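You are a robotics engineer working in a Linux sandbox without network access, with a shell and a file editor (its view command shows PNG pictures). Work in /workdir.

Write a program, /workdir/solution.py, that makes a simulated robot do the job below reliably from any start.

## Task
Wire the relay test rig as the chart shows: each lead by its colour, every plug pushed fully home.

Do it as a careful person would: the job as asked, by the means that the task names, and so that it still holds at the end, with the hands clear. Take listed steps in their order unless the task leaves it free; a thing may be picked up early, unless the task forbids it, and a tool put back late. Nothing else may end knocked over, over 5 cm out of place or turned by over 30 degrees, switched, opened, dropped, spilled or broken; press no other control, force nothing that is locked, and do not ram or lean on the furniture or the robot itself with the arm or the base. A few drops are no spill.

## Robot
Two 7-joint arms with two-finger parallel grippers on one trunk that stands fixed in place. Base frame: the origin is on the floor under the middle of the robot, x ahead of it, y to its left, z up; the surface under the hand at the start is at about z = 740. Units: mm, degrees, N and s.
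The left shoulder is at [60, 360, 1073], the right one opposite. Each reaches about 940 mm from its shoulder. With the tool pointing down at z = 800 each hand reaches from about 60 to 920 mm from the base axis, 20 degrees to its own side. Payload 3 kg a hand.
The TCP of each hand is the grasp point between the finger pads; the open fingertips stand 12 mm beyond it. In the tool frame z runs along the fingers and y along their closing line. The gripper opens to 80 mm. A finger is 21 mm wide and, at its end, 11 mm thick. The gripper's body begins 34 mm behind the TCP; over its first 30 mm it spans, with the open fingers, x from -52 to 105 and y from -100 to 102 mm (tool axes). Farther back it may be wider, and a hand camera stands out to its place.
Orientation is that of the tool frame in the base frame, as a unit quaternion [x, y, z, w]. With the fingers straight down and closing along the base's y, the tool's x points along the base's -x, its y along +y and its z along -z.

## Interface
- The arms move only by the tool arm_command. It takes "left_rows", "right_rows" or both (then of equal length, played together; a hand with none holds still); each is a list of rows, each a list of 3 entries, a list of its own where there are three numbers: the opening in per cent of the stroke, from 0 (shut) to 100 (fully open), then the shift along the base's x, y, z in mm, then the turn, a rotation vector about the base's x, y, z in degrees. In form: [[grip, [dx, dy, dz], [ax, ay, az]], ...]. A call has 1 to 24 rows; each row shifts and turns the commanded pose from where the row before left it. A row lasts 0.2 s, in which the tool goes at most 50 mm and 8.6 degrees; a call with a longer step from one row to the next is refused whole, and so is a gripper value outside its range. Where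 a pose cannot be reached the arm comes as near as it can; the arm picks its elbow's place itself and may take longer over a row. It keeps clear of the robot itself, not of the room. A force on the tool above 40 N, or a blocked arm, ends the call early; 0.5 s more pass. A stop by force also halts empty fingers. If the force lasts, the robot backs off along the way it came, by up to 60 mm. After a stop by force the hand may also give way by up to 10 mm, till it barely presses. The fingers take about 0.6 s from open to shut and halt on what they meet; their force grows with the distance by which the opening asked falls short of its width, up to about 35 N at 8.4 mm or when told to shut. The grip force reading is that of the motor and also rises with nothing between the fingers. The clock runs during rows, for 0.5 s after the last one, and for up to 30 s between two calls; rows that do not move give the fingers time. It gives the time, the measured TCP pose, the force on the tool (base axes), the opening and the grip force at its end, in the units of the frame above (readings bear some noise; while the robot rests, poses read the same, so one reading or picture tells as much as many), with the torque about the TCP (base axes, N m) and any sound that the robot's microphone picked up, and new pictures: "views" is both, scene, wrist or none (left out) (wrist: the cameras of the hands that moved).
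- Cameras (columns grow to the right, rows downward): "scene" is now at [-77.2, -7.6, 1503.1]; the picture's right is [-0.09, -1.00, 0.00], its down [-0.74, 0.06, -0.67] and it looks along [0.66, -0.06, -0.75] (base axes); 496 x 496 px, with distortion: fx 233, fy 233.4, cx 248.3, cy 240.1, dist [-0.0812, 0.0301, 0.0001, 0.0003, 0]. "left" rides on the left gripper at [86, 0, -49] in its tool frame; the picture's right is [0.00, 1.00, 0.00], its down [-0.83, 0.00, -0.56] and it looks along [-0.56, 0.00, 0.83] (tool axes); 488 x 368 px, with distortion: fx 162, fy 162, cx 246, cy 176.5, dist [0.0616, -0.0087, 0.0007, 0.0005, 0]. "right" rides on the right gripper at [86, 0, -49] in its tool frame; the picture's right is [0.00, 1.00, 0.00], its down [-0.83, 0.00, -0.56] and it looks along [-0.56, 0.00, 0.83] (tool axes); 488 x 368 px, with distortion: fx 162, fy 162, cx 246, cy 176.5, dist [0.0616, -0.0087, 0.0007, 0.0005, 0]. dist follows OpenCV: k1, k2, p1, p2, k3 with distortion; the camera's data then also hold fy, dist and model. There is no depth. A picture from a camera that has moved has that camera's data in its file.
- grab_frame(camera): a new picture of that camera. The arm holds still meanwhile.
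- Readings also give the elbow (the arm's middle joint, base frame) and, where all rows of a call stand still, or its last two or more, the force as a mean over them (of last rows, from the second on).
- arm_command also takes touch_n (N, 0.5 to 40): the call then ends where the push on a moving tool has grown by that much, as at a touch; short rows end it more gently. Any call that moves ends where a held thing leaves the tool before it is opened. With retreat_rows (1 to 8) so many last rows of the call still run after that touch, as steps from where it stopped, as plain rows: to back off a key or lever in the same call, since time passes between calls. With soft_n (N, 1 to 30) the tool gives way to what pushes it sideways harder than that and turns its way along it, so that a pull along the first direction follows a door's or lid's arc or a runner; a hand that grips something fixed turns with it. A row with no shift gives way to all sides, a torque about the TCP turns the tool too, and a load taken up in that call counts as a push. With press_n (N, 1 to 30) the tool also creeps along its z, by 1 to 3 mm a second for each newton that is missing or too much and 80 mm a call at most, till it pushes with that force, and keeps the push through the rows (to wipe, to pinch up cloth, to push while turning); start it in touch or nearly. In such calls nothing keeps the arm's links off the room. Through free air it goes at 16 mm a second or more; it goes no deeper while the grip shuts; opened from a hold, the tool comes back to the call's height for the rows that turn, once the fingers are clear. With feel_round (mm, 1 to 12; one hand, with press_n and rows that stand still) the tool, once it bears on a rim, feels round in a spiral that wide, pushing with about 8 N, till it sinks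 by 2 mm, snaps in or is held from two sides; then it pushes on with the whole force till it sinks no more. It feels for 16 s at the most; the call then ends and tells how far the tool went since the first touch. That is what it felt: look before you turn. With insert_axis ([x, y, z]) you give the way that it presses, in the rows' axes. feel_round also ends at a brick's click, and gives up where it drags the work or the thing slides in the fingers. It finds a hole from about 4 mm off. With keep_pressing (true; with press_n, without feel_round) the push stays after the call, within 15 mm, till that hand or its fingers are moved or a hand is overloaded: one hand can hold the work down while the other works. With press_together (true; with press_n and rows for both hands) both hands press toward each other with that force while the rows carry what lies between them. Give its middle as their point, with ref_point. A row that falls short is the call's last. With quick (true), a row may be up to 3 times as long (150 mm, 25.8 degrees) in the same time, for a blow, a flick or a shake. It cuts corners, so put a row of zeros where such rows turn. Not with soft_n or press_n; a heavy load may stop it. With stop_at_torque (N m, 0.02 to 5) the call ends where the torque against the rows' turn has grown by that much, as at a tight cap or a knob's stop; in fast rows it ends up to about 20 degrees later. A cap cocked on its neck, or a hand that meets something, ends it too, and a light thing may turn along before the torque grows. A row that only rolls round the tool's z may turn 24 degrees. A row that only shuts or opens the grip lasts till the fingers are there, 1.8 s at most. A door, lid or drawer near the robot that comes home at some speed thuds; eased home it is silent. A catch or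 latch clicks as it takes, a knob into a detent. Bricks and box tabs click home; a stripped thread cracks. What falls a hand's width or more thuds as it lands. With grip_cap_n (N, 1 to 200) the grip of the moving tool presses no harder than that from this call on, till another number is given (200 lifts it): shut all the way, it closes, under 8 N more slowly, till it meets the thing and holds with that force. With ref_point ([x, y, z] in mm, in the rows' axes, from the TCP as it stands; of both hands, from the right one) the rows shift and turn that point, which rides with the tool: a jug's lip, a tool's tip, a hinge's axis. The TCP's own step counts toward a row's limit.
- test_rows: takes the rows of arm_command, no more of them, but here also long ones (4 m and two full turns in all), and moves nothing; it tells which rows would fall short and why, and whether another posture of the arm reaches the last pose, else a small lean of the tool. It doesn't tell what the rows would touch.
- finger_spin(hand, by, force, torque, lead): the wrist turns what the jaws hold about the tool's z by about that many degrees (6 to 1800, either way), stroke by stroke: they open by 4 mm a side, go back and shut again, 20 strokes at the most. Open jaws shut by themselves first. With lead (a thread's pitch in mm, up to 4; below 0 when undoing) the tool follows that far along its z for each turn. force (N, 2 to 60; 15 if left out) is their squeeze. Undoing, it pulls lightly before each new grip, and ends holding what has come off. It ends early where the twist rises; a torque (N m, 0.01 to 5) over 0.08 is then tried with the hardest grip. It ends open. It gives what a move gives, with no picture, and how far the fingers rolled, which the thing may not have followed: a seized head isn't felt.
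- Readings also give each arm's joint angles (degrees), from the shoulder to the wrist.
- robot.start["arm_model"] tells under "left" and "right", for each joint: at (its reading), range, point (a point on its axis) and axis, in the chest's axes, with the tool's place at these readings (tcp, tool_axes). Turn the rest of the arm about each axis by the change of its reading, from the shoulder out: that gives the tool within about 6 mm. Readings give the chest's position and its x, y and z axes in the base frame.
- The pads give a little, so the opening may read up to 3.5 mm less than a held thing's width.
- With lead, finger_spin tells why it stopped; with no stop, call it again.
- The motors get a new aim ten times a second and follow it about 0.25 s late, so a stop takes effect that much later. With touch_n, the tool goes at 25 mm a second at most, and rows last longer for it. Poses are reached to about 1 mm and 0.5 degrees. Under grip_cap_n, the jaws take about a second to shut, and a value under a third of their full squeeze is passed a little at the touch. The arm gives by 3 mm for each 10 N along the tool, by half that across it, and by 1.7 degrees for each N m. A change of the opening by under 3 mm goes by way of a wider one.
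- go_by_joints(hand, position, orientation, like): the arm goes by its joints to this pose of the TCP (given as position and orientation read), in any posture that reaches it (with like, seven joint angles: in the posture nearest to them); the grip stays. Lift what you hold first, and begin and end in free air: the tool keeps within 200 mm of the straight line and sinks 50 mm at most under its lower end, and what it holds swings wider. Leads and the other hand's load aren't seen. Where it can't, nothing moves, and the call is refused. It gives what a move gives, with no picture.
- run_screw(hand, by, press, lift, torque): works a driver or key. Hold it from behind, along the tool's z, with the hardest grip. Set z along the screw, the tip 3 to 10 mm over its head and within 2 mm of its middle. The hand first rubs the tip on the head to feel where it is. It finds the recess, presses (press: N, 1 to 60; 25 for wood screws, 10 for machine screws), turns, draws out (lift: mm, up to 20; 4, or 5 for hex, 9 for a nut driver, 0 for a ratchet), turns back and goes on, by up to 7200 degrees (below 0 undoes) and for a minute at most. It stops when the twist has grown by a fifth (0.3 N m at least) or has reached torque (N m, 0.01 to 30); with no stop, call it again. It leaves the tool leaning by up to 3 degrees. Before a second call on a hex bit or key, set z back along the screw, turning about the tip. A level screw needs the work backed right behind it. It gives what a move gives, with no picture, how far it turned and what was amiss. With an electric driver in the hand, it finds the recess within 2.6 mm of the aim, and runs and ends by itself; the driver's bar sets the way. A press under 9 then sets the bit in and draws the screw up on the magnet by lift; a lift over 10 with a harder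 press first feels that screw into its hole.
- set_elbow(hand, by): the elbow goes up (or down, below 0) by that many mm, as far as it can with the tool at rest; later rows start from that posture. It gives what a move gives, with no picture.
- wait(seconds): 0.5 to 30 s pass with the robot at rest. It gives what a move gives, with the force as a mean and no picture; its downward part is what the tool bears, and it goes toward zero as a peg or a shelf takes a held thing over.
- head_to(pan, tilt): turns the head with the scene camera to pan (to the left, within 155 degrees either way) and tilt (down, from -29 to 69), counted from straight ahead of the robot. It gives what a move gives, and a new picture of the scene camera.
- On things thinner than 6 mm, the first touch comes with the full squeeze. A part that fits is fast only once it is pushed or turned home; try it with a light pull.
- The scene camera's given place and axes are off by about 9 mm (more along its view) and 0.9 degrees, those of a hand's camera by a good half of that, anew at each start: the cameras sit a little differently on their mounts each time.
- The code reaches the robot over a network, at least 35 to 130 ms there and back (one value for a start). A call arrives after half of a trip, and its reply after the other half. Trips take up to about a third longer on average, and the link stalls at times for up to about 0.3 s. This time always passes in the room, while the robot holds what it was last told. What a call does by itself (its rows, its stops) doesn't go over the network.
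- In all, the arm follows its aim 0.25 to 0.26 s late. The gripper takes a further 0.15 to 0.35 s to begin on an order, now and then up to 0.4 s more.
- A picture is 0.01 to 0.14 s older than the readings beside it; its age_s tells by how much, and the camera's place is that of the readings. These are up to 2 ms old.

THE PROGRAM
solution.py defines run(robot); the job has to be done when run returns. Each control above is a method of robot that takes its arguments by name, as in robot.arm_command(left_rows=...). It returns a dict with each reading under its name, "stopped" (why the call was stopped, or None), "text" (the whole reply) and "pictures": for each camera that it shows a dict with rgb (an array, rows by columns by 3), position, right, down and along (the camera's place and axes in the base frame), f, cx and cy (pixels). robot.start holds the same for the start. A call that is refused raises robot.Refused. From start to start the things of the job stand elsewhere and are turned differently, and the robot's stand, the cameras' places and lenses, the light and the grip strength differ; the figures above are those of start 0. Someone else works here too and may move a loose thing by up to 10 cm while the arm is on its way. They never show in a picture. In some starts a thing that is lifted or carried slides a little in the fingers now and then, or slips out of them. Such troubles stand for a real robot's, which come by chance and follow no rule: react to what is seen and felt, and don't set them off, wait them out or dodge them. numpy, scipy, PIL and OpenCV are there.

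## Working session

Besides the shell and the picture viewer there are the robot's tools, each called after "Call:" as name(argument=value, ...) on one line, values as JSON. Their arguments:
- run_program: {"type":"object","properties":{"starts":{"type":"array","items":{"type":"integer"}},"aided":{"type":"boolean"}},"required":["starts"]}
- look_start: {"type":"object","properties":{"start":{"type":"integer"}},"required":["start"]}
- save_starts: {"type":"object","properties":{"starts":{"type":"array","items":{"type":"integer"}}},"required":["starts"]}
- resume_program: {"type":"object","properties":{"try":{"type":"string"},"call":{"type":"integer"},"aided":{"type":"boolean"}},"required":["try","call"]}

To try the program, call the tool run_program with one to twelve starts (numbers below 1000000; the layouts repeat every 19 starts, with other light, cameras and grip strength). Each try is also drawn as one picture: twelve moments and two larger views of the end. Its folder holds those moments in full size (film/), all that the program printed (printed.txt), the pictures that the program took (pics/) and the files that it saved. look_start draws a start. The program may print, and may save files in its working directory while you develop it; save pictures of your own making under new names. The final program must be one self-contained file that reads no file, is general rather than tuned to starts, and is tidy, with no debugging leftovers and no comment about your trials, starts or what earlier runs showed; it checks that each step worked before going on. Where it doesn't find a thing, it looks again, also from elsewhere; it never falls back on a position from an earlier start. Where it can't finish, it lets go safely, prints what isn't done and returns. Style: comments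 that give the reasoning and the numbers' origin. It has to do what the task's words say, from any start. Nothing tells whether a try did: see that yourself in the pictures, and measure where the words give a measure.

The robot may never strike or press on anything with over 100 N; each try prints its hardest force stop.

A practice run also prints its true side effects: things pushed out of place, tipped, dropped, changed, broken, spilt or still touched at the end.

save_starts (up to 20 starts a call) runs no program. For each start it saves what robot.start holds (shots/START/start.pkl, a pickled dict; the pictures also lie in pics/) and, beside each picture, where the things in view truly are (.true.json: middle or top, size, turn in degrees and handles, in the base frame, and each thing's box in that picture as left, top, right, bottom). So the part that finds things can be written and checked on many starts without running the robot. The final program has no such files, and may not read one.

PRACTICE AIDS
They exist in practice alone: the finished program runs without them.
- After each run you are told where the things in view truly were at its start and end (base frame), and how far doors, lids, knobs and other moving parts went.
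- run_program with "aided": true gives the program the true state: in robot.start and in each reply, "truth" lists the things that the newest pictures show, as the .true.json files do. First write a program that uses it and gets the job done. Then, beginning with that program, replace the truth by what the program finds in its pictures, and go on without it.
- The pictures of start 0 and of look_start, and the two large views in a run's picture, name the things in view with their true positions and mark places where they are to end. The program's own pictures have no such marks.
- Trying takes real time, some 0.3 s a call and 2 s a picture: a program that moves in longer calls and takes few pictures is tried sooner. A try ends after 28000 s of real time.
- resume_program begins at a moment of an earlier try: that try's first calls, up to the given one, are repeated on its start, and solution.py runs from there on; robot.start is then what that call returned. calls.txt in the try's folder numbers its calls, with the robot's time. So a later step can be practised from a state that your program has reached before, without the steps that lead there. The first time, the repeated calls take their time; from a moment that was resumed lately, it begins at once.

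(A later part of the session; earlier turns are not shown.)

```bash
cd /workdir; cat src/e_0chain.py src/e_arm.py
```

```text
# ---------------------------------------------------------------------------
# Postures
# ---------------------------------------------------------------------------
LEAN = 44.0                 # below 38 the camera meets the lids, above 54 the palm the table
GRIP_Z = TABLE + 16.7       # TCP height at which the leaning fingertips just miss the table
CARRY_Z = TABLE + 95.0      # the fingers pass over the plugs that are in their sockets
HIGH = TABLE + 150.0        # with the TCP here the whole hand passes over the instruments
# A lead that hangs from the hand ends 462 mm under the TCP and 58 mm behind it.
HANG_Z, HANG_BACK = TABLE + 490.0, 58.0
Pose = namedtuple('Pose', 'point heading lean roll', defaults=(LEAN, 0.0))
Leg = namedtuple('Leg', 'first last count ease')


def lifted(pose, z):
    return pose._replace(point=at_height(pose.point, z))


def steps(start, poses, mm=50.0, degrees=12.0):
    """The way from start through the poses, cut into steps no longer than that."""
    way = []
    for a, b in zip([start, *poses], poses):
        turn = np.linalg.norm(np.subtract(b[1:], a[1:]))
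        count = int(np.ceil(max(np.linalg.norm(b.point - a.point) / mm, turn / degrees, 1)))
        way += [Pose(*(p + t * (q - p) for p, q in zip(a, b))) for t in np.arange(1, count + 1) / count]
    return way


class Chain:
    """An arm's joints, for many postures (rows of seven angles in radians) at once.

    Under rows the arm moves its joints as little as it can, so the elbow drifts,
    and the posture in which a way is begun decides whether it can be finished."""

    def __init__(self, start, side):
        model, chest = start['arm_model'][side], np.array(start['chest axes'])
        self.sign, self.boxes = (1 if side == 'left' else -1), []
        self.rest, (self.low, self.high) = np.radians(model['at']), np.radians(model['range']).T
        self.points = start['chest position'] + np.array([*model['point'], model['tcp']]) @ chest
        self.axes, self.tool = np.array(model['axis']) @ chest, (np.array(model['tool_axes']) @ chest).T
        # First guesses have the elbow out to its own side. With it straight up,
        # joint 6 reaches its end when the fingers lean toward the panels.
        self.guesses = np.radians(np.random.default_rng(0).uniform(
            (-120, 40, 50, 80, -150, 30, -170), (-10, 90, 130, 150, -50, 120, 40), (24, 7)))
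        # The ease of a grip on the table goes by the distance from the shoulder and the turn against that line.
        reach, turn = np.meshgrid(np.arange(180, 990, 30.0), np.arange(-180, 181, 15.0), indexing='ij')
        self.tables = {}
        for lean, near_z in ((0.0, HIGH), (LEAN, GRIP_Z + 20)):      # close in, it is the lifted hand that lacks room
            spots = self.points[0] * (1, 1, 0) + reach[..., None] * along(0.0) + np.where(reach < 500, near_z, GRIP_Z)[..., None] * UP
            self.tables[lean] = self.best([Pose(*pair, lean) for pair in zip(spots.reshape(-1, 3), turn.ravel())]).reshape(turn.shape)

    def frames(self, q):
        """A point on each joint's axis and then the TCP, the joints' axes, and the tool's axes."""
        turns = Rotation.from_rotvec(((q - self.rest)[..., None] * self.axes).reshape(-1, 3)).as_matrix().reshape(-1, 7, 3, 3)
        turn, points, axes = np.eye(3), [np.tile(self.points[0], (len(q), 1))], []
        for n in range(7):
            turn = turn @ turns[:, n]
            axes.append(turn @ self.axes[n])
            points.append(points[-1] + turn @ (self.points[n + 1] - self.points[n]))
        return np.stack(points, 1), np.stack(axes, 1), turn @ self.tool

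    def rates(self, q):
        """How each joint shifts and turns the tool, 300 mm counting as a radian; and the tool's place and axes."""
        points, axes, tool = self.frames(q)
        return np.concatenate([np.cross(axes, points[:, 7:] - points[:, :7]) / 300, axes], 2), points[:, 7], tool

    def solve(self, q, poses, rounds):
        """The postures nearest to q that reach the poses (each for an equal share of q), and their ease."""
        goal, axes = (np.repeat(part, len(q) // len(poses), 0)
                      for part in ([pose.point for pose in poses], [tool_axes(*pose[1:]) for pose in poses]))
        for _ in range(rounds):
            rates, point, tool = self.rates(q)
            miss = np.c_[(goal - point) / 300, Rotation.from_matrix(axes @ tool.transpose(0, 2, 1)).as_rotvec()]
            step = (rates @ np.linalg.solve(rates.transpose(0, 2, 1) @ rates + 2e-4 * np.eye(6), miss[..., None]))[..., 0]
            q = np.clip(q + step / np.maximum(np.abs(step).max(1, keepdims=True) / 0.4, 1), self.low, self.high)
        return q, np.clip(np.minimum(self.ease(q), 2 - 100 * np.linalg.norm(miss, axis=1)), -1, 1)

    def ease(self, q):
        """Below 0 for a posture that can't be taken, 1 or more for one with room all round."""
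        points, axes, _ = self.frames(q)
        angles, elbow = np.degrees(q), points[:, 3]
        # At the wrist the forearm bulges inward: 85 mm along joint 6, and 65 round that.
        bulge = points[:, 5] - 85 * self.sign * axes[:, 5]
        room = np.min([bulge[:, 2] - TABLE] + [box.distance(bulge) for box in self.boxes], 0)
        # The robot keeps the wrist 220 mm and the flange 185 mm from its other shoulder.
        apart = (np.linalg.norm(points[:, 5:7] - self.points[0] * (1, -1, 1), axis=2) - (220, 185)).min(1)
        # With the upper arm upright or tipped inward, joints 1 and 3 may spin: possible, but a last resort.
        outward = np.maximum((angles[:, 1:3].min(1) - 5) / 35, 0.1)
        return np.min([outward, (np.degrees(np.minimum(q - self.low, self.high - q)).min(1) - 1) / 15,
                       (angles[:, 3] - 33) / 20,     # the arm is at full stretch at 27 degrees
                       (161 - angles[:, 3]) / 8,     # and from 160 on it shies from its own shoulder
                       (elbow[:, 2] - TABLE - 170) / 80,                      # the elbow stays over what is on the benches
                       (np.linalg.norm(elbow[:, :2], axis=1) - 200) / 60,     # and clear of the head
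                       (room - 72) / 25, (apart - 15) / 40], 0)

    def best(self, poses):
        """The ease of the best posture for each pose."""
        return self.solve(np.tile(self.guesses, (len(poses), 1)), poses, 16)[1].reshape(len(poses), -1).max(1)

    def strain(self, points, headings, lean=LEAN):
        """For grips on the table: 0 for an easy one, up to 2 at the limits, infinite beyond them."""
        reach, bearing = self.polar(points)
        turn = wrap(headings - bearing)
        index = np.reshape([(reach - 180) / 30, (turn + 180) / 15], (2, -1))
        ease = map_coordinates(self.tables[lean and LEAN], index, order=1, cval=-1).reshape(np.shape(turn))
        return np.where(ease < -0.3, np.inf, np.clip(1.6 - 2 * ease, 0, 2))

    def polar(self, points):
        """Distance and direction from the shoulder, as seen from above."""
        away = points[..., :2] - self.points[0, :2]
        return np.linalg.norm(away, axis=-1), np.degrees(np.arctan2(away[..., 1], away[..., 0]))

    def variants(self, poses):
        """The way through the poses in short steps: with the fingers turned outward where it runs close
        to the shoulder, and as it is. By the arm's model, the wrist needs that turn from 470 mm
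        inward, and less of it well over or under the shoulder's height."""
        way = [poses[0], *steps(poses[0], poses[1:], 40.0, 8.0)]
        points, heading = np.array([pose.point for pose in way]), np.array([pose.heading for pose in way])
        reach, bearing = self.polar(points)
        least = 7.7 * np.sqrt(np.maximum(np.interp(points[:, 2], (757, 860, 1070, 1230), (415, 470, 470, 380)) - reach, 0))
        more = (least > 0) * (least - self.sign * (heading - bearing))
        number = np.arange(len(way))
        more = np.maximum((more - 8.0 * np.abs(number - number[:, None])).max(1), 0)
        for share in (1.0, 0.8, 0.6) if more.max() > 5 else ():
            turned = [pose._replace(heading=pose.heading + self.sign * share * turn) for pose, turn in zip(way, more)]
            if self.room(turned) >= min(self.room(way), 7):
                return [turned, way]
        return [way]

    def room(self, way):
        """How close the hand comes to the instruments and the plugs in them."""
        walls = obstacles(self.boxes) if self.boxes else np.zeros((0, 3))
        return min(clearance(walls, pose, 40.0) for pose in way)

    def swings(self, q, pose):
        """The postures that raising or lowering the elbow leads to from q, the nearest first."""
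        idle = np.linalg.svd(self.rates(q[None])[0][0])[0][:, -1]
        fan, ease = self.solve(q + np.r_[0:1.7:17j, 0:-1.7:17j][:, None] * idle, [pose], 6)
        rise = np.diff(self.frames(fan)[0][:, 3, 2].reshape(2, -1))
        onward = (rise * np.sign(rise[:, :1]) > 0.2) & (ease.reshape(2, -1)[:, 1:] > min(ease[0], 0) - 0.02)
        onward &= (rise[:, :1] * rise[::-1, :1] < 0) | (fan[1::17, 2:3] > fan[0, 2])     # from its top it sinks outward
        reached = np.logical_and.accumulate(onward, 1)
        return np.r_[fan[:1], fan.reshape(2, -1, 7)[:, 1:].transpose(1, 0, 2)[reached.T]]

    def leg(self, postures, way, worth=0.02):
        """The best of the postures to set out in, and how far to go before the
        elbow is set anew. worth is the ease that one more step makes up for."""
        trail, eases = [postures], []
        for pose in way[:18]:
            q, ease = self.solve(trail[-1], [pose], 3)
            trail.append(q)
            eases.append(ease)
        worst = np.minimum.accumulate(eases)
        score = np.minimum(worst, 0.7) + 0.1 * worst + 3 * np.minimum(worst - 0.1, 0) + worth * np.arange(len(worst))[:, None]
        score[:, 0] += 0.05      # the first needs no swing
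        step, n = np.unravel_index(score.argmax(), score.shape)
        return Leg(postures[n], trail[step + 1][n], step + 1, worst[step, n])

    def plan(self, poses, q=None):
        """The least ease along a way and the posture to begin it in, from q or from any posture."""
        way, legs = steps(poses[0], poses[1:] or poses), []
        if q is None:
            postures, ease = self.solve(self.guesses, poses[:1], 16)
            if ease.max() < -0.1:
                return ease.max(), None
            postures = postures[ease >= min(ease.max(), 0.3)]
        else:
            postures = self.swings(q, poses[0])
        while True:
            legs.append(self.leg(postures, way))
            here, *way = way[legs[-1].count - 1:]
            if legs[-1].ease < -0.1 or not way:
                return min(leg.ease for leg in legs), legs[0].first
            postures = self.swings(legs[-1].last, here)

# ---------------------------------------------------------------------------
# The arms
# ---------------------------------------------------------------------------
def smoothed(start, way, span):
    """A running mean over so many steps. Over 8 rows, the 1.55 s of a hanging lead's swing, it sets none off."""
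    values = np.array([[*pose.point, *pose[1:]] for pose in [start] * (span - 1) + way + way[-1:] * (span - 1)])
    means = [values[n:n + span].mean(0) for n in range(len(values) - span + 1)]
    return [Pose(mean[:3], *mean[3:]) for mean in means]


class Arm:
    """One arm. It keeps the commanded pose itself, since rows count from that and the measured
    one lags it by a millimetre or two. Over long ways the two drift apart, so each begins afresh."""

    def __init__(self, robot, side):
        self.robot, self.side = robot, side
        self.sign = 1 if side == 'left' else -1
        self.chain, self.mount = Chain(robot.start, side), np.zeros(6)
        self.fence = 620.0      # beyond this x the hand only goes straight on and back, past the chart
        self.reply, self.heard = robot.start, ''
        self.opening = self.read('grip_width')
        self.aim = Pose(None, 180.0 * self.sign, 0.0)
        self.resync()
        self.trail = []         # the poses since the hand was last over the instruments
        self.home = Pose(np.array([460.0, 710.0 * self.sign, TABLE + 340]), 80.0 * self.sign)

    def read(self, name):
        return np.array(self.reply[f'{self.side}_{name}'], float)

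    def resync(self):
        """Takes the measured pose for the commanded one, as the robot does after a stop."""
        self.axes = Rotation.from_quat(self.read('orientation')).as_matrix()
        x, y, z = self.axes.T
        heading = np.degrees(np.arctan2(y[0], -y[1]))
        self.aim = Pose(self.read('position'), self.aim.heading + wrap(heading - self.aim.heading),
                        np.degrees(np.arctan2(x[2], -z[2])), -np.degrees(np.arcsin(y[2])))

    def _rows(self, poses, mm):
        rows, point, axes = [], self.aim.point, self.axes
        for pose in steps(self.aim, poses, mm, 8.01):
            new = tool_axes(*pose[1:])
            twist = Rotation.from_matrix(new @ axes.T).as_rotvec(degrees=True)
            parts = int(np.ceil(max(np.linalg.norm(twist), 1) / 8.55))
            rows += [self._row((pose.point - point) / parts, twist / parts)] * parts
            point, axes = pose.point, new
        return rows

    def _row(self, shift=np.zeros(3), twist=np.zeros(3)):
        return [float(np.clip(self.opening / 0.8, 0, 100)), shift.tolist(), twist.tolist()]

    def _command(self, rows, **options):
        """Runs rows; False if they were cut short."""
        self.reply = self.robot.arm_command(**{self.side + '_rows': rows}, **options)
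        self.heard += self.reply.get('heard', '')
        whole = not self.reply['stopped'] and 'out of reach' not in self.reply['text']
        if not whole:
            self.resync()
        return whole

    def move(self, *poses, mm=48.0, rest=0, **options):
        """Goes through the poses, then stands for rest rows. False if cut short."""
        rows = self._rows(poses, mm) + [self._row()] * rest
        for pose in [self.aim, *poses[:-1]]:
            self.trail = (self.trail if pose.point[2] < HIGH - 1 else []) + [pose]
        for n in range(0, len(rows), 24):
            if not self._command(rows[n:n + 24], **options):
                return False
        if poses:
            self.aim = poses[-1]
            self.axes = tool_axes(*self.aim[1:])
        return True

    def follow(self, *poses, **options):
        """Moves only if the robot finds the way in reach and clear of itself."""
        rows = self._rows(poses, 48.0)[:24]
        return 'every row' in self.robot.test_rows(**{self.side + '_rows': rows})['text'] and self.move(*poses, **options)

    def settle(self, pose):
        """Takes out what the joints' friction leaves of the way to a pose."""
        for _ in range(3):
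            miss = pose.point - self.read('position')
            if np.abs(miss).max() < 0.7 or not self.move(self.aim._replace(point=self.aim.point + miss), rest=1):
                break

    def press(self, way, force, rest, **options):
        """Pushes along a way with a force, for so many rows."""
        self.move(rest=rest, press_n=force, insert_axis=way.tolist(), **options)
        self.resync()

    def wiggle(self, way, force, pivot, degrees):
        """Pushes along a way while the hand nods once round a pivot, half as far sideways."""
        turn, side = np.linspace(0, 2 * np.pi, 11)[:, None], -self.axes[:, 1]
        ring = degrees * (np.cos(turn) * side + 0.5 * np.sin(turn) * np.cross(way, side))
        twists = np.diff(np.pad(ring, ((1, 2), (0, 0))), axis=0)
        self._command([self._row(twist=twist) for twist in twists], press_n=force, insert_axis=way.tolist(),
                      ref_point=(pivot - self.read('position')).tolist())
        self.resync()

    def set_grip(self, opening):
        self.opening = opening
        return self.move(rest=2)

    def look(self):
        """A picture from the hand, which must be at rest."""
        self.move(rest=1, views='wrist')
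        return View(self.reply, self.side, self.mount)

    def joints(self):
        return np.radians(self.read('joint angles'))

    def set_elbow(self, way, worth):
        """Sets the elbow for the first steps of a way; returns that leg of it."""
        postures = self.chain.swings(self.joints(), self.aim)
        leg = self.chain.leg(postures, way, worth)
        now, then = self.chain.frames(np.array([postures[0], leg.first]))[0][:, 3, 2]
        if abs(then - now) > 3:
            self.reply = self.robot.set_elbow(hand=self.side, by=float(then - now))
        return leg

    def ready(self, *poses):
        """Sets the elbow for a short way that is then gone in one; False if no setting will do."""
        return self.set_elbow(steps(self.aim, poses), 10.0).ease > -0.2

    def carry(self, *poses, mm=45.0, span=1, rest=0, **options):
        """Goes a long way in legs, setting the elbow for each. False if it stops short."""
        way = steps(self.aim, poses, mm, 8.0)
        while way:
            self.resync()
            leg = self.set_elbow(way, 0.02)
            part, way = smoothed(self.aim, way[:leg.count], span), way[leg.count:]
            say('    leg', leg.count, '%.2f' % leg.ease, self.aim.point, self.read('joint angles')) if leg.ease < 0.2 else 0
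            if leg.ease < -0.2 or not self.follow(*part, rest=0 if way else rest, **options):
                return False
        return True

    def hoist(self, way):
        """Carries a plug along a way that may lift its whole lead. The lower plug has to leave
        the table very slowly: snatched up, it swings by 120 mm and may come down off the bench.
        The hand halts before and after that plug touches down, since smoothing cuts corners."""
        high = [n for n, pose in enumerate(way) if pose.point[2] > HANG_Z - 1]
        if not high:
            return self.carry(*way, mm=32, rest=1)
        low, top, down = sum(pose.point[2] < HANG_Z - 70 for pose in way[:high[0]]), high[0], high[-1] + 1
        slow = [pose for n, pose in enumerate(steps(way[low - 1], way[low:top + 1], 1.0))
                if n % 4 == 3 or HANG_Z - 43 < pose.point[2] < HANG_Z - 10]
        return (self.carry(*way[:low], mm=32, span=8) and self.ready(*way[low:top + 1]) and self.move(*slow)
                and all(self.carry(*part, mm=32, span=8, rest=1) for part in (way[top:down], way[down:down + 1], way[down + 1:])))

    def jump(self, pose, like):
        """Goes by the joints, into the posture nearest to like."""
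        axes = tool_axes(*pose[1:])
        try:
            self.reply = self.robot.go_by_joints(
                hand=self.side, position=pose.point.tolist(),
                orientation=Rotation.from_matrix(axes).as_quat().tolist(), like=np.degrees(like).tolist())
        except self.robot.Refused:
            return False
        self.aim, self.axes = pose, axes
        if self.reply['stopped']:
            self.resync()
        return not self.reply['stopped']

    def gate(self, pose, z):
        """The pose, at least that high and drawn back to the fence."""
        return pose._replace(point=np.array([min(pose.point[0], self.fence), pose.point[1], max(pose.point[2], z)]))

    def easiest(self, poses, then=()):
        """The easiest variant of the way through the poses, and its ease with those to follow."""
        return max(((way[1:], self.chain.plan([self.aim, *way, *then], self.joints())[0])
                    for way in self.chain.variants([self.aim, *poses])), key=lambda pair: pair[1])

    def rise(self, z=HIGH):
        """Straight up; the hand may turn only once the fingers are over what lies on the table."""
        if self.aim.point[2] < GRIP_Z + 30:
            self.move(lifted(self.aim, GRIP_Z + 35), mm=18)
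        return self.aim.point[2] > z - 1 or self.carry(*self.easiest([lifted(self.aim, z)])[0], mm=30, rest=1)

    def retrace(self):
        """For a hand that can't rise where it is: back the way it came, but over the plugs."""
        for pose in self.trail[::-1]:
            if np.linalg.norm(pose.point[:2] - self.aim.point[:2]) > 40 or pose.point[2] > HIGH - 1:
                say('    retrace', pose.point)
                if self.carry(lifted(self.aim, CARRY_Z), lifted(pose, np.clip(pose.point[2], CARRY_Z, HIGH))) and self.rise():
                    return True
        return False

    def direct(self, pose, then):
        gates = [self.gate(end, HIGH) for end in (self.aim, pose)
                 if end.point[0] > self.fence and abs(pose.point[1] - self.aim.point[1]) > 60]
        return self.easiest([*gates, pose], [pose, *then])

    def travel(self, pose, then=()):
        """Takes the empty hand over the instruments to a pose at least that high,
        in a posture that suits the poses to follow. False if there is no way."""
        if not self.rise() and self.aim.point[2] < HIGH - 10 and not self.retrace():
            return False
        way, ease = self.direct(pose, then)
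        # By the joints the tool may sink by 50 mm and swing, hence the extra height.
        for outward in (0, 35, 70) if ease < 0.3 else ():
            above = self.gate(pose, HIGH + 80)._replace(heading=pose.heading + outward * self.sign)
            better, like = self.chain.plan([above, self.gate(pose, HIGH), pose, *then])
            if better > max(ease + 0.15, 0):
                say('    jump', above.point, above.heading, self.read('joint angles'), '%.2f %.2f' % (ease, better))
                if self.rise(HIGH + 80) and self.carry(self.gate(self.aim, HIGH)) and self.jump(above, like):
                    return self.carry(self.gate(pose, HIGH), pose, rest=1)
                way, ease = self.direct(pose, then)
        say('    travel %.2f' % ease, pose.point, pose.heading) if ease < 0.2 else 0
        return ease > -0.2 and self.carry(*way, pose, rest=1)

    def park(self):
        """Out to its own side, clear of the other arm and of the head's view. False if it can't get there."""
        if self.reply is self.robot.start:      # the first change of posture is a wide one, so not before the chart
            self.follow(self.home._replace(heading=100.0 * self.sign))
        if np.linalg.norm(self.aim.point - self.home.point) + abs(self.aim.heading - self.home.heading) > 10:
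            self.travel(self.home)
        return self.aim.point[1] * self.sign > 450 and self.aim.point[2] > HIGH - 10
```

```bash
cd /workdir; cat src/f_hand.py; sed -n 1,360p src/g_job.py
```

```text
# ---------------------------------------------------------------------------
# Room for the hand
# ---------------------------------------------------------------------------
def hand_parts(opening):
    """The hand as boxes in the tool frame: x from, to, half width, z from, to."""
    return np.array([(-11, 11, opening / 2 + 12, -12, 12),      # fingertips
                     (-12, 12, opening / 2 + 22, -19, -12),     # shanks
                     (-13, 13, opening / 2 + 29, -26, -19), (-13, 13, opening / 2 + 35, -34, -26),
                     (-32, 32, 104, -130, -34),                 # palm
                     (-52, 0, 18, -90, -45),                    # plug on the palm's back
                     (0, 86, 18, -80, -34), (0, 97, 18, -80, -46), (0, 106, 18, -80, -59),   # camera
                     (-70, 70, 70, -320, -130)], float)         # wrist


def obstacles(boxes, more=()):
    """Points on the instruments' fronts and sides and on the plugs in them, and in
    more sockets. A plug counts as reaching down to the table, as the hand comes from above."""
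    points = []
    for box in boxes:
        half = box.width / 2
        outline = np.concatenate([patch([0], np.linspace(-half, half, int(half / 3))),
                                  patch(np.arange(6, box.depth, 12), (-half, half))])
        walls = [(placed(outline, box.pose, box.heading), box.height)]
        for k, socket in enumerate(box.sockets()):
            if k in box.filled or (box, k) in more:
                outline = patch(-np.linspace(6, BODY + BOOT + 6, 7), (-7, 7))
                walls.append((placed(outline, socket, box.heading), SOCKET_Z - TABLE + 7))
        for xy, height in walls:
            points += [np.c_[xy, np.full(len(xy), TABLE + z)] for z in np.arange(height, 5, -5.0)]
    return np.concatenate(points)


def headroom(pose, opening):
    """Height of the hand's lowest corner over the table."""
    x0, x1, half, z0, z1 = hand_parts(opening).T
    x, y, z = tool_axes(*pose[1:])[2]
    return pose.point[2] - TABLE + (np.minimum(x0 * x, x1 * x) - half * abs(y) + np.minimum(z0 * z, z1 * z)).min()


def clearance(points, pose, opening):
    """Least distance (mm, below 0 inside) from the hand at a pose to the points."""
    local = (points - pose.point) @ tool_axes(*pose[1:])
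    local = local[(np.abs(local[:, :2]) < 140).all(1) & (local[:, 2] < 45) & (local[:, 2] > -350)]
    if not len(local):
        return 30.0
    x, y, z = local.T[:, :, None]
    x0, x1, half, z0, z1 = hand_parts(opening).T
    out = np.stack([np.maximum(x0 - x, x - x1), np.abs(y) - half, np.maximum(z0 - z, z - z1)])
    return min((np.sqrt((np.maximum(out, 0) ** 2).sum(0)) + np.minimum(out.max(0), 0)).min(), 30.0)

# ---------------------------------------------------------------------------
# Grips
# ---------------------------------------------------------------------------
DROP = GRIP_Z - TABLE - PLUG_RADIUS - 0.5      # so far under the TCP a held plug's axis runs
STAND_OFF = 105.0           # from this far before its panel the camera sees a socket well
PEEP = 56.0                 # opened this far, the fingers hide no part of a plug under them
SHOULDER = 29.0             # from the TCP to the shoulder, with the pads at the body's rear end
# A way to hold a plug: its heading less the hand's, the hand's lean and opening, where
# along the body and how high the TCP goes, and the widths that tell of a good hold.
Hold = namedtuple('Hold', 'turn lean opening offset z widths')
HOLDS = [
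    # In line and leaning, the only hold that can plug in. Less lean eases the wrist close to the shoulder.
    *(Hold(0, lean, 22.0, BODY / 2 - SHOULDER, GRIP_Z, (11.3, 15.0)) for lean in (LEAN, 50.0, 41.0)),
    Hold(180, LEAN, 22.0, 0.0, GRIP_Z, (10.5, 18.0)),
    # Upright, the fingertips pass over the 4 mm leads and still reach under the body's widest edge at 6 mm.
    *(Hold(turn, 0.0, 22.0, -3.0, TABLE + 15.7, (10.5, 15.0)) for turn in (0, 180)),
    # The palm is 200 mm wide, so a plug that lies along a panel is taken from
    # corner to corner, pin and lead passing beside the fingertips.
    *(Hold(turn, lean, 54.0, -2.0, GRIP_Z, (24.0, 42.0)) for turn in (70, -70, 110, -110) for lean in (LEAN, 50.0))]
# Lean and roll of the hand at a socket, the plainest first. Where the next instrument
# stands forward, leaning keeps the palm back and rolling lifts its end over that lid.
STANCES = [(LEAN, 0.0), (50.0, 0.0)] + [(50.0, side * roll) for roll in (10, 15, 20, 25, 30) for side in (1, -1)]
LAID = 470.0                # from the TCP to where the lower pin lands, so that the lead ends up taut
Socket = namedtuple('Socket', 'box number')
Stance = namedtuple('Stance', 'lean roll room')
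# errand is 'fetch' (lay the plug where it can be taken in line), 'stow' (lay the
# lead beside the instruments) or 'plug'.
Grip = namedtuple('Grip', 'plug arm hold pose socket errand cost')
Plan = namedtuple('Plan', 'way then ease')      # the poses after the grip, and those that follow at the goal


def grip_pose(middle, heading, hold):
    return Pose(at_height(middle + hold.offset * along(heading), hold.z), heading - hold.turn, hold.lean)


def socket_pose(socket, distance, rise, lean=LEAN, roll=0.0):
    """The hand facing a socket, its TCP so far before the panel and over the socket's axis."""
    heading = socket.box.heading
    point = socket.box.sockets()[socket.number] - distance * along(heading) + rise * rolled_up(heading, roll)
    return Pose(point, heading, lean, roll)


def paying_out(top, end, bow=0.0):
    """Poses from where a lead hangs free down to end: first till its lower plug touches, then
    about round that plug, so that the lead neither drags nor piles up. bow bends the way along y."""
    return [Pose(top.point + (end.point - top.point) * (across, across, down) + (0, bow * np.sin(np.pi * across), 0),
                 *(a + across * (b - a) for a, b in zip(top[1:], end[1:])))
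            for across, down in ((0, 0), (0, 0.08), (0.1, 0.18), (0.3, 0.29), (0.55, 0.42), (0.85, 0.72), (1, 1))]


def before_socket(socket, lean, roll, rise=DROP, distance=STAND_OFF):
    """The hand with the pin still 30 mm from the panel, or nearer, and clear over the plugs beside it."""
    return socket_pose(socket, min(SHOULDER + PIN + 30, distance), rise + 20, lean, roll)


def stance_at(socket, walls, lean=None, shoulder=SHOULDER):
    """The plainest stance that leaves 4 mm of room with the plug home, else the roomiest."""
    tried = []
    for angles in STANCES if lean is None else [(lean, roll) for _, roll in STANCES]:
        pose = socket_pose(socket, shoulder, DROP, *angles)
        tried.append(Stance(*angles, min(clearance(walls, pose, 20.0), headroom(pose, 20.0))))
        if tried[-1].room >= 4:
            break
    return max(tried, key=lambda stance: stance.room)


def clutter(bench, colour, middles, headings, hold):
    """How badly other leads are in the way of a hold: about 2 for a lead that a fingertip would catch."""
    leads, plugs = bench.others(colour), bench.others(colour, 7)
    headings = np.asarray(headings, float)
    tcp = middles + hold.offset * along(headings)
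    finger = patch(np.linspace(-9, 9, 7), np.linspace(7, hold.opening / 2 + 13, 8))
    fingers = placed(np.r_[finger, finger * (1, -1)], tcp, headings - hold.turn)
    cost = (17 if hold.lean else 2) * bench.read(leads, fingers).mean(-1) + 15 * bench.read(plugs, fingers).mean(-1)
    if hold.lean > LEAN:      # the plug on the palm's back then comes down to 6 mm
        cost += 3 * bench.read(plugs, placed(patch((-75, -65, -55), np.arange(-18, 19, 6)), tcp, headings - hold.turn)).max(-1)
    return cost + 8 * bench.read(leads, placed(patch(np.linspace(-24, 30, 19), (-4, 0, 4)), middles, headings)).mean(-1)


def held_shoulder(view, colour, drop):
    """How far the shoulder of a plug held in line stands before the TCP; None if
    no plug shows there. drop is its depth under the TCP."""
    heading = np.degrees(np.arctan2(view.axes[0, 1], -view.axes[1, 1]))
    ahead = np.arange(14, 46, 0.5)
    filled = plug_profile(view, colour, view.tcp - drop * UP, heading, ahead)[:, 13:28].mean(1) > 0.7
    if not filled[4:10].all() or filled.all():
        return None
    return ahead[4 + np.argmin(filled[4:])]


def standing_out(view, socket, colour):
    """By how many mm a plug in a socket is short of home, from where its body
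    narrows to the lead (6 mm wide in the picture); None if there is no such plug."""
    away = np.arange(20, 58, 0.5)
    share = plug_profile(view, colour, socket.box.sockets()[socket.number], socket.box.heading + 180, away)
    width = cv2.morphologyEx(0.5 * share.sum(1), cv2.MORPH_CLOSE, np.ones((15, 1), np.uint8)).ravel()
    body = np.median(width[:16])
    return away[np.argmin(width > (body + 6) / 2)] - BODY if body > 9.5 else None


# ---------------------------------------------------------------------------
# The job
# ---------------------------------------------------------------------------
class Job:
    def __init__(self, robot):
        self.robot = robot
        self.arms = [Arm(robot, side) for side in ('left', 'right')]
        self.boxes, self.wiring, self.bench = [], None, None
        self.stowed = {}        # colour: its lane beside the instruments, 0 being the outermost
        self.fetched = dict.fromkeys(COLOURS, 0)      # how often in a row a plug of that lead was only shifted
        self.due = []           # the leads that may be plugged in now
        self.setbacks = []      # grips that came to nothing
        self.active = None

    def use(self, arm):
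        """The arms share the space before the panels, so they take turns. False if the other can't leave."""
        self.active = arm
        return all(other is arm or other.park() for other in self.arms)

    def look_from(self, arm, *poses):
        """A picture from the first of the poses that the arm gets to, or None."""
        for pose in poses if self.use(arm) else ():
            if arm.travel(pose):
                return arm.look()
        return None

    # -- Finding things ------------------------------------------------------
    def find_jig(self):
        front = rough_jig(View(self.robot.start, 'scene', np.zeros(6)))
        for arm in self.arms:
            arm.park()
        for pan, tilt in ((0, 48), (0, 38), (20, 48), (-20, 48)):
            if front is None:
                front = rough_jig(View(self.robot.head_to(pan=pan, tilt=tilt), 'scene', np.zeros(6)))
        return front

    def find_instruments(self, front, back):
        """Sights the sockets with both hands from three sides each, which also
        tells how the cameras sit. back moves the lookouts away from the panels."""
        views = []
        for arm in reversed(self.arms):
            for dx, dy, heading in ((-130, 260, 75), (-160, 130, 80), (-160, -10, 60), (-130, 20, -20)):
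                point = at_height(front + (dx - back, dy * arm.sign), HIGH + 10 + abs(back))
                views.append(self.look_from(arm, Pose(point, heading * arm.sign)))
        views = [view for view in views if view]
        boxes = []
        # The supply stands about 240 mm to the left of the jig, the meter as far to its right.
        for name, dy in (('jig', 0), ('supply', 240), ('meter', -240)):
            near = boxes[0].pose[:2] + (0, dy) if boxes else front
            pose, evidence = find_row(views, name, near, np.array([80.0, 70.0]) + abs(back), np.arange(-35, 36, 2.5), slack=2)
            say(name, pose, evidence)
            if np.sort(evidence)[1] < 0.5:
                return False
            boxes.append(Instrument(name, pose))
        for _ in range(2):
            sightings = [s for view in views for box in boxes for s in sight_sockets(view, box)]
            if {s[1] for s in sightings} != set(boxes):
                return False
            misses = adjust(sightings, boxes, {arm.side: arm.mount for arm in self.arms})
        say('survey', len(misses), 'median %.2f max %.2f' % (np.median(misses), misses.max()), [b.pose for b in boxes], [a.mount for a in self.arms])
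        if np.percentile(misses, 80) > 1.0:      # something was moved meanwhile
            return False
        self.boxes, self.bench = boxes, Bench(boxes)
        for arm in self.arms:      # the chart's foot begins 245 mm behind the panels
            arm.chain.boxes, arm.fence = boxes, self.bench.middle[0] + 40
        for view in views:
            view.mask_fingers()
        self.bench.update(views)
        return True

    def read_wiring(self):
        jig = self.boxes[0]
        for arm, dx, dy, z in ((0, -20, 30, 340), (0, -70, 60, 320), (1, -20, -30, 340), (1, -90, -60, 360)):
            view = self.look_from(self.arms[arm], Pose(at_height(jig.pose[:2] + (dx, dy), TABLE + z), 0.0, 80.0))
            chart = view and read_chart(view, jig)
            if chart:
                named = {box.name: box for box in self.boxes}
                self.wiring = {colour: [Socket(named[name], k) for name, k in ends] for colour, ends in chart.items()}
                say(chart)
                return True
        return False

    def overview(self, arm, spots, z=HIGH + 40):
        """Looks down from spots: ahead of the panels' middle and toward the arm's side.
        At this small lean the fingers hide nothing nearer than the bench's edge."""
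        views = []
        for dx, dy in spots:
            point, view = at_height(self.bench.middle + (dx, dy * arm.sign), z), None
            for looker in sorted(self.arms, key=lambda other: other is not arm):
                x = max(point[0], 420 - abs(point[1] - 360 * looker.sign) ** 2 / 700)      # not too near the shoulder
                poses = [Pose(np.array([x, *point[1:]]), heading * looker.sign, 20.0) for heading in (30, 60, 90, 120, 150)]
                ease = np.minimum(looker.chain.best(poses), 0.6)
                if not view and ease.max() > 0 and point[1] * looker.sign > -280:      # nor under the other arm
                    view = self.look_from(looker, *(poses[n] for n in np.argsort(-ease, kind='stable')[:2]))
            views.append(view)
        self.bench.update([view for view in views if view])

    def resight(self, view, socket):
        """Brings an instrument's pose up to date; False if too little of it showed."""
        sightings = sight_sockets(view, socket.box)
        if len(sightings) < 2 and socket.number not in [s[2] for s in sightings]:
            return False
        say('  resight', socket.box.name, len(sightings), socket.box.pose)
        adjust(sightings, [socket.box], {})
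        say('         ', socket.box.pose)
        return True

    # -- Choosing ------------------------------------------------------------
    def empty(self, *colours):
        return [socket for colour in colours or COLOURS for socket in self.wiring[colour]
                if socket.number not in socket.box.filled]

    def side(self, colour):
        """1 for a lead that belongs left of the jig's middle, else -1."""
        middle = np.mean([socket.box.sockets()[socket.number][1] for socket in self.wiring[colour]])
        return 1 if middle > self.boxes[0].pose[1] else -1

    def in_front(self):
        """The leads that still lie loose before the panels."""
        return [c for c in COLOURS if self.bench.loose(c) == 2 and c not in self.stowed]

    def must_wait(self, colour):
        """Whether this lead's plugs would be in the way of the rolled hand at another empty socket."""
        own = self.empty(colour)
        now, then = obstacles(self.boxes), obstacles(self.boxes, own)
        return any(stance_at(other, then).room < min(stance_at(other, now).room - 0.5, 3.0)
                   for other in self.empty() if other not in own)

    def grips(self, plug, arm, hold, walls):
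        """What can be done with this hold on a plug, each errand with what speaks against it."""
        pose = grip_pose(plug.middle, plug.heading, hold)
        pose = pose._replace(heading=wrap(pose.heading - 50 * arm.sign) + 50 * arm.sign)
        cost = float(arm.chain.strain(pose.point, pose.heading, hold.lean))
        room = clearance(walls, pose, hold.opening) if cost < np.inf else 0
        if room < 3:
            return []
        colour, own = plug.colour, arm.sign == self.side(plug.colour)
        cost += float(clutter(self.bench, colour, plug.middle, plug.heading, hold)) + max(10 - room, 0) / 10
        cost += 0.1 * (arm is not self.active) + 0.5 * (not own) + 0.3 * (hold.turn % 180 != 0) + 0.15 * (hold.lean != LEAN)
        for old in self.setbacks:
            if old.plug.colour == colour and np.linalg.norm(old.plug.middle - plug.middle) < 20:
                cost += 1.5 if (old.arm, old.hold.turn, old.hold.lean > 0) == (arm, hold.turn, hold.lean > 0) else 0.3
        # The end nearer the middle goes first; the other plug then lies outside the finished leads.
        socket = min(self.empty(colour), key=lambda s: s.box is not self.boxes[0])
        costs, whole = {'fetch': cost + 1.2 + self.fetched[colour]}, self.bench.loose(colour) == 2
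        if hold.turn == 0 and own and whole:
            costs['stow'] = cost + (1.0 + self.fetched[colour]) * (colour in self.due)
        if (hold.turn == 0 and hold.lean and colour in self.due and (own or not whole)
                and stance_at(socket, walls, hold.lean).room >= min(stance_at(socket, walls).room, 4)):
            costs['plug'] = cost + min(arm.chain.strain(*socket_pose(socket, SHOULDER, 0.0)[:2]), 2) / 2
        return [Grip(plug, arm, hold, pose, socket, errand, cost) for errand, cost in costs.items()]

    def choose(self):
        """The next grip. The leads lie across each other, and a finished one would cover
        the rest. So they are first lifted off, the uppermost first, and stowed at the
        sides; then they are wired one by one, and one that is begun is finished."""
        walls, covered, front = obstacles(self.boxes), self.bench.covered(), self.in_front()
        waiting = [c for c in COLOURS if len(front) < 2 and self.bench.loose(c) == 2 and self.must_wait(c)]
        self.due = [c for c in COLOURS if c not in front or (front == [c] and c not in waiting)]
        ranked = []
        for colour, plugs in self.bench.plugs.items():
            rank = 0 if self.bench.loose(colour) < 2 else 10 + 4 * covered[colour]
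            if colour in self.stowed:
                rank += 10 + 6 * (colour in waiting) - 0.6 * self.stowed[colour]
            ranked += [(rank + grip.cost + 2 * (plug.fit < 0.92), grip) for plug in plugs for arm in self.arms
                       for hold in HOLDS for grip in self.grips(plug, arm, hold, walls)]
        ranked.sort(key=lambda pair: pair[0])
        say('  ranked', [(g.plug.colour[:3], round(g.plug.middle[1]), g.arm.side[0], g.hold.turn, round(g.hold.lean), g.errand[0], round(g.cost, 1), round(float(r), 1)) for r, g in ranked[:7]], 'wait', waiting)
        best = np.inf, None, None
        for rank, grip in ranked:
            plan = rank < best[0] and self.plan(grip)
            if plan and rank + 6 * max(0.3 - plan.ease, 0) < best[0]:
                best = rank + 6 * max(0.3 - plan.ease, 0), grip, plan
        return best[1:]

    def descent(self, grip):
        """From over the instruments down to just over a plug."""
        chain = grip.arm.chain
        ways = chain.variants([lifted(grip.pose, HIGH), lifted(grip.pose, GRIP_Z + 35)])
        return max(ways[::-1], key=lambda way: min(chain.best(way).min(), 0.5))

    def plan(self, grip, q=None, earlier=()):
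        """The first way of an errand that the arm goes with ease, else the easiest, else None.
        q is the arm's posture if it is over the plug already; earlier plans are tried first."""
        ways = {'fetch': self.fetch_ways, 'stow': self.stow_ways, 'plug': self.plug_ways}[grip.errand](grip)
        start, plans = self.descent(grip) if q is None else [grip.arm.aim], []
        for way, then, *_ in chained(earlier, islice(ways, 10)):
            plans.append(Plan(way, then, grip.arm.chain.plan([*start, grip.pose, *way, *then], q)[0]))
            if max(plan.ease for plan in plans) > 0.42 - 0.04 * len(plans):
                break
        best = max((plan for plan in plans if plan.ease > -0.1), key=lambda plan: plan.ease, default=None)
        say('  way', grip.errand, grip.plug.colour, grip.arm.side, np.array([p.ease for p in plans]) * 10, best and best.way[-1][:3])
        return best

    def routes(self, arm, start, end):
        """Ways from one spot to over another with a plug in the hand: low, so that the
        lead stays on the table, or over the instruments where they are in the way."""
        end = end._replace(heading=start.heading + wrap(end.heading - start.heading))
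        need = min(12.0, arm.chain.room([lifted(start, CARRY_Z), lifted(end, CARRY_Z)]))
        for z in (CARRY_Z, HIGH):
            for way in arm.chain.variants([lifted(start, GRIP_Z + 30), lifted(start, z), lifted(end, z), lifted(end, CARRY_Z)]):
                if z == HIGH or arm.chain.room([pose for pose in way if pose.point[2] > z - 1]) >= need:
                    yield way

    def hung_ways(self, grip, landing, end, bow=0.0):
        """Ways that lift a loose lead clear of the others and lay it out from landing to end."""
        start, sign, chain = lifted(grip.pose, GRIP_Z + 30), grip.arm.sign, grip.arm.chain
        # What the lead drags along stays well inside the bench's front edge. That high, the arm reaches less far across.
        top = np.array([self.bench.middle[0] - 110, start.point[1], HANG_Z])
        top[1] = sign * max(sign * top[1], 360 - np.sqrt(max(680 ** 2 - (top[0] - 60) ** 2, 0)))
        bearing = chain.polar(top)[1]
        top = Pose(top, bearing + sign * np.clip(sign * (start.heading - bearing), 40, 90), start.lean)
        for heading in sign * np.array([50.0, 90.0]):
            over = Pose(at_height(landing + HANG_BACK * along(heading), HANG_Z), heading, start.lean)
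            yield from chain.variants(paying_out(top, start)[::-1] + paying_out(over, end, bow))

    def free_lane(self, colour):
        return min(set(range(len(COLOURS))) - {lane for c, lane in self.stowed.items() if self.side(c) == self.side(colour)})

    def stow_ways(self, grip):
        """Ways to a free lane beside the instruments, as far back as the arm reaches. Where that leaves
        the lead slack it is laid with its belly inward, so that both plugs point to the arm's own side."""
        sign, middle, walls = grip.arm.sign, self.bench.middle, obstacles(self.boxes)
        lane = self.free_lane(grip.plug.colour)
        z = GRIP_Z + (0 if grip.hold.lean else 14)      # taken upright, the plug ends with its tail down
        ends = [Pose(at_height(middle + (back, sign * (535 - 35 * lane)), z), sign * heading)
                for back in range(350, 60, -10) for heading in (35, 10, -15)]
        lean = stance_at(grip.socket, walls).lean      # it has to be taken up again with the lean for its socket
        again = [lifted(end, GRIP_Z)._replace(lean=lean) for end in ends]
        ends = (end for end, pose, ease in zip(ends, again, grip.arm.chain.best(again))
                if ease > 0.35 and clearance(walls, pose, 22.0) > 15)
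        for end in islice(ends, 0, 10, 3):
            landing = np.array([max(end.point[0] - LAID, middle[0] - 190), middle[1] + sign * (525 - 40 * lane), TABLE])
            bow = min(9 * np.sqrt(LAID + 1 - end.point[0] + landing[0]), 100)      # of a circular arc
            for way in self.hung_ways(grip, landing, lifted(end, z + 25), -sign * bow):
                yield way + [end], []

    def strain(self, socket, points, headings, arms):
        """For a grip in line by the best of the arms that reach on to this socket."""
        there = socket_pose(socket, SHOULDER, 0.0)
        return np.min([arm.chain.strain(points, headings) + min(arm.chain.strain(*there[:2]), 3) for arm in arms], 0)

    def landing(self, grip):
        """Where a lead's second plug is to lie: outside the finished leads, within the lead's
        length of the first socket, and far enough from the outer instrument for the palm."""
        sign, front = grip.arm.sign, self.bench.middle[0] - 215
        last = min(socket.box.pose[0] for socket in self.wiring[grip.plug.colour]) - 170
        offsets = patch(np.arange(0, max(last - front, 1), 10), np.arange(280, 400, 10))
        spots = offsets * (1, sign) + (front, grip.socket.box.sockets()[grip.socket.number][1])
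        cost = 30 * self.bench.read(cv2.GaussianBlur(self.bench.others(grip.plug.colour), (0, 0), 25), spots)
        cost += np.linalg.norm(offsets - (15, 350), axis=1) / 200
        # The plug topples and ends about 40 mm farther on, turned by its lead to between 40 and 80 degrees.
        second = next(socket for socket in self.wiring[grip.plug.colour] if socket != grip.socket)
        ends, walls = np.c_[spots + (40, -10 * sign), np.full(len(spots), GRIP_Z)], obstacles(self.boxes)
        for heading in sign * np.array([40, 60, 80]):
            room = np.array([clearance(walls, grip_pose(end, heading, HOLDS[0]), 22.0) for end in ends])
            cost += np.minimum(self.strain(second, ends, heading, self.arms), 3) / 6 + np.clip((25 - room) / 60, 0, 0.5)
        say('  landing', spots[cost.argmin()])
        return at_height(spots[cost.argmin()], TABLE)
```

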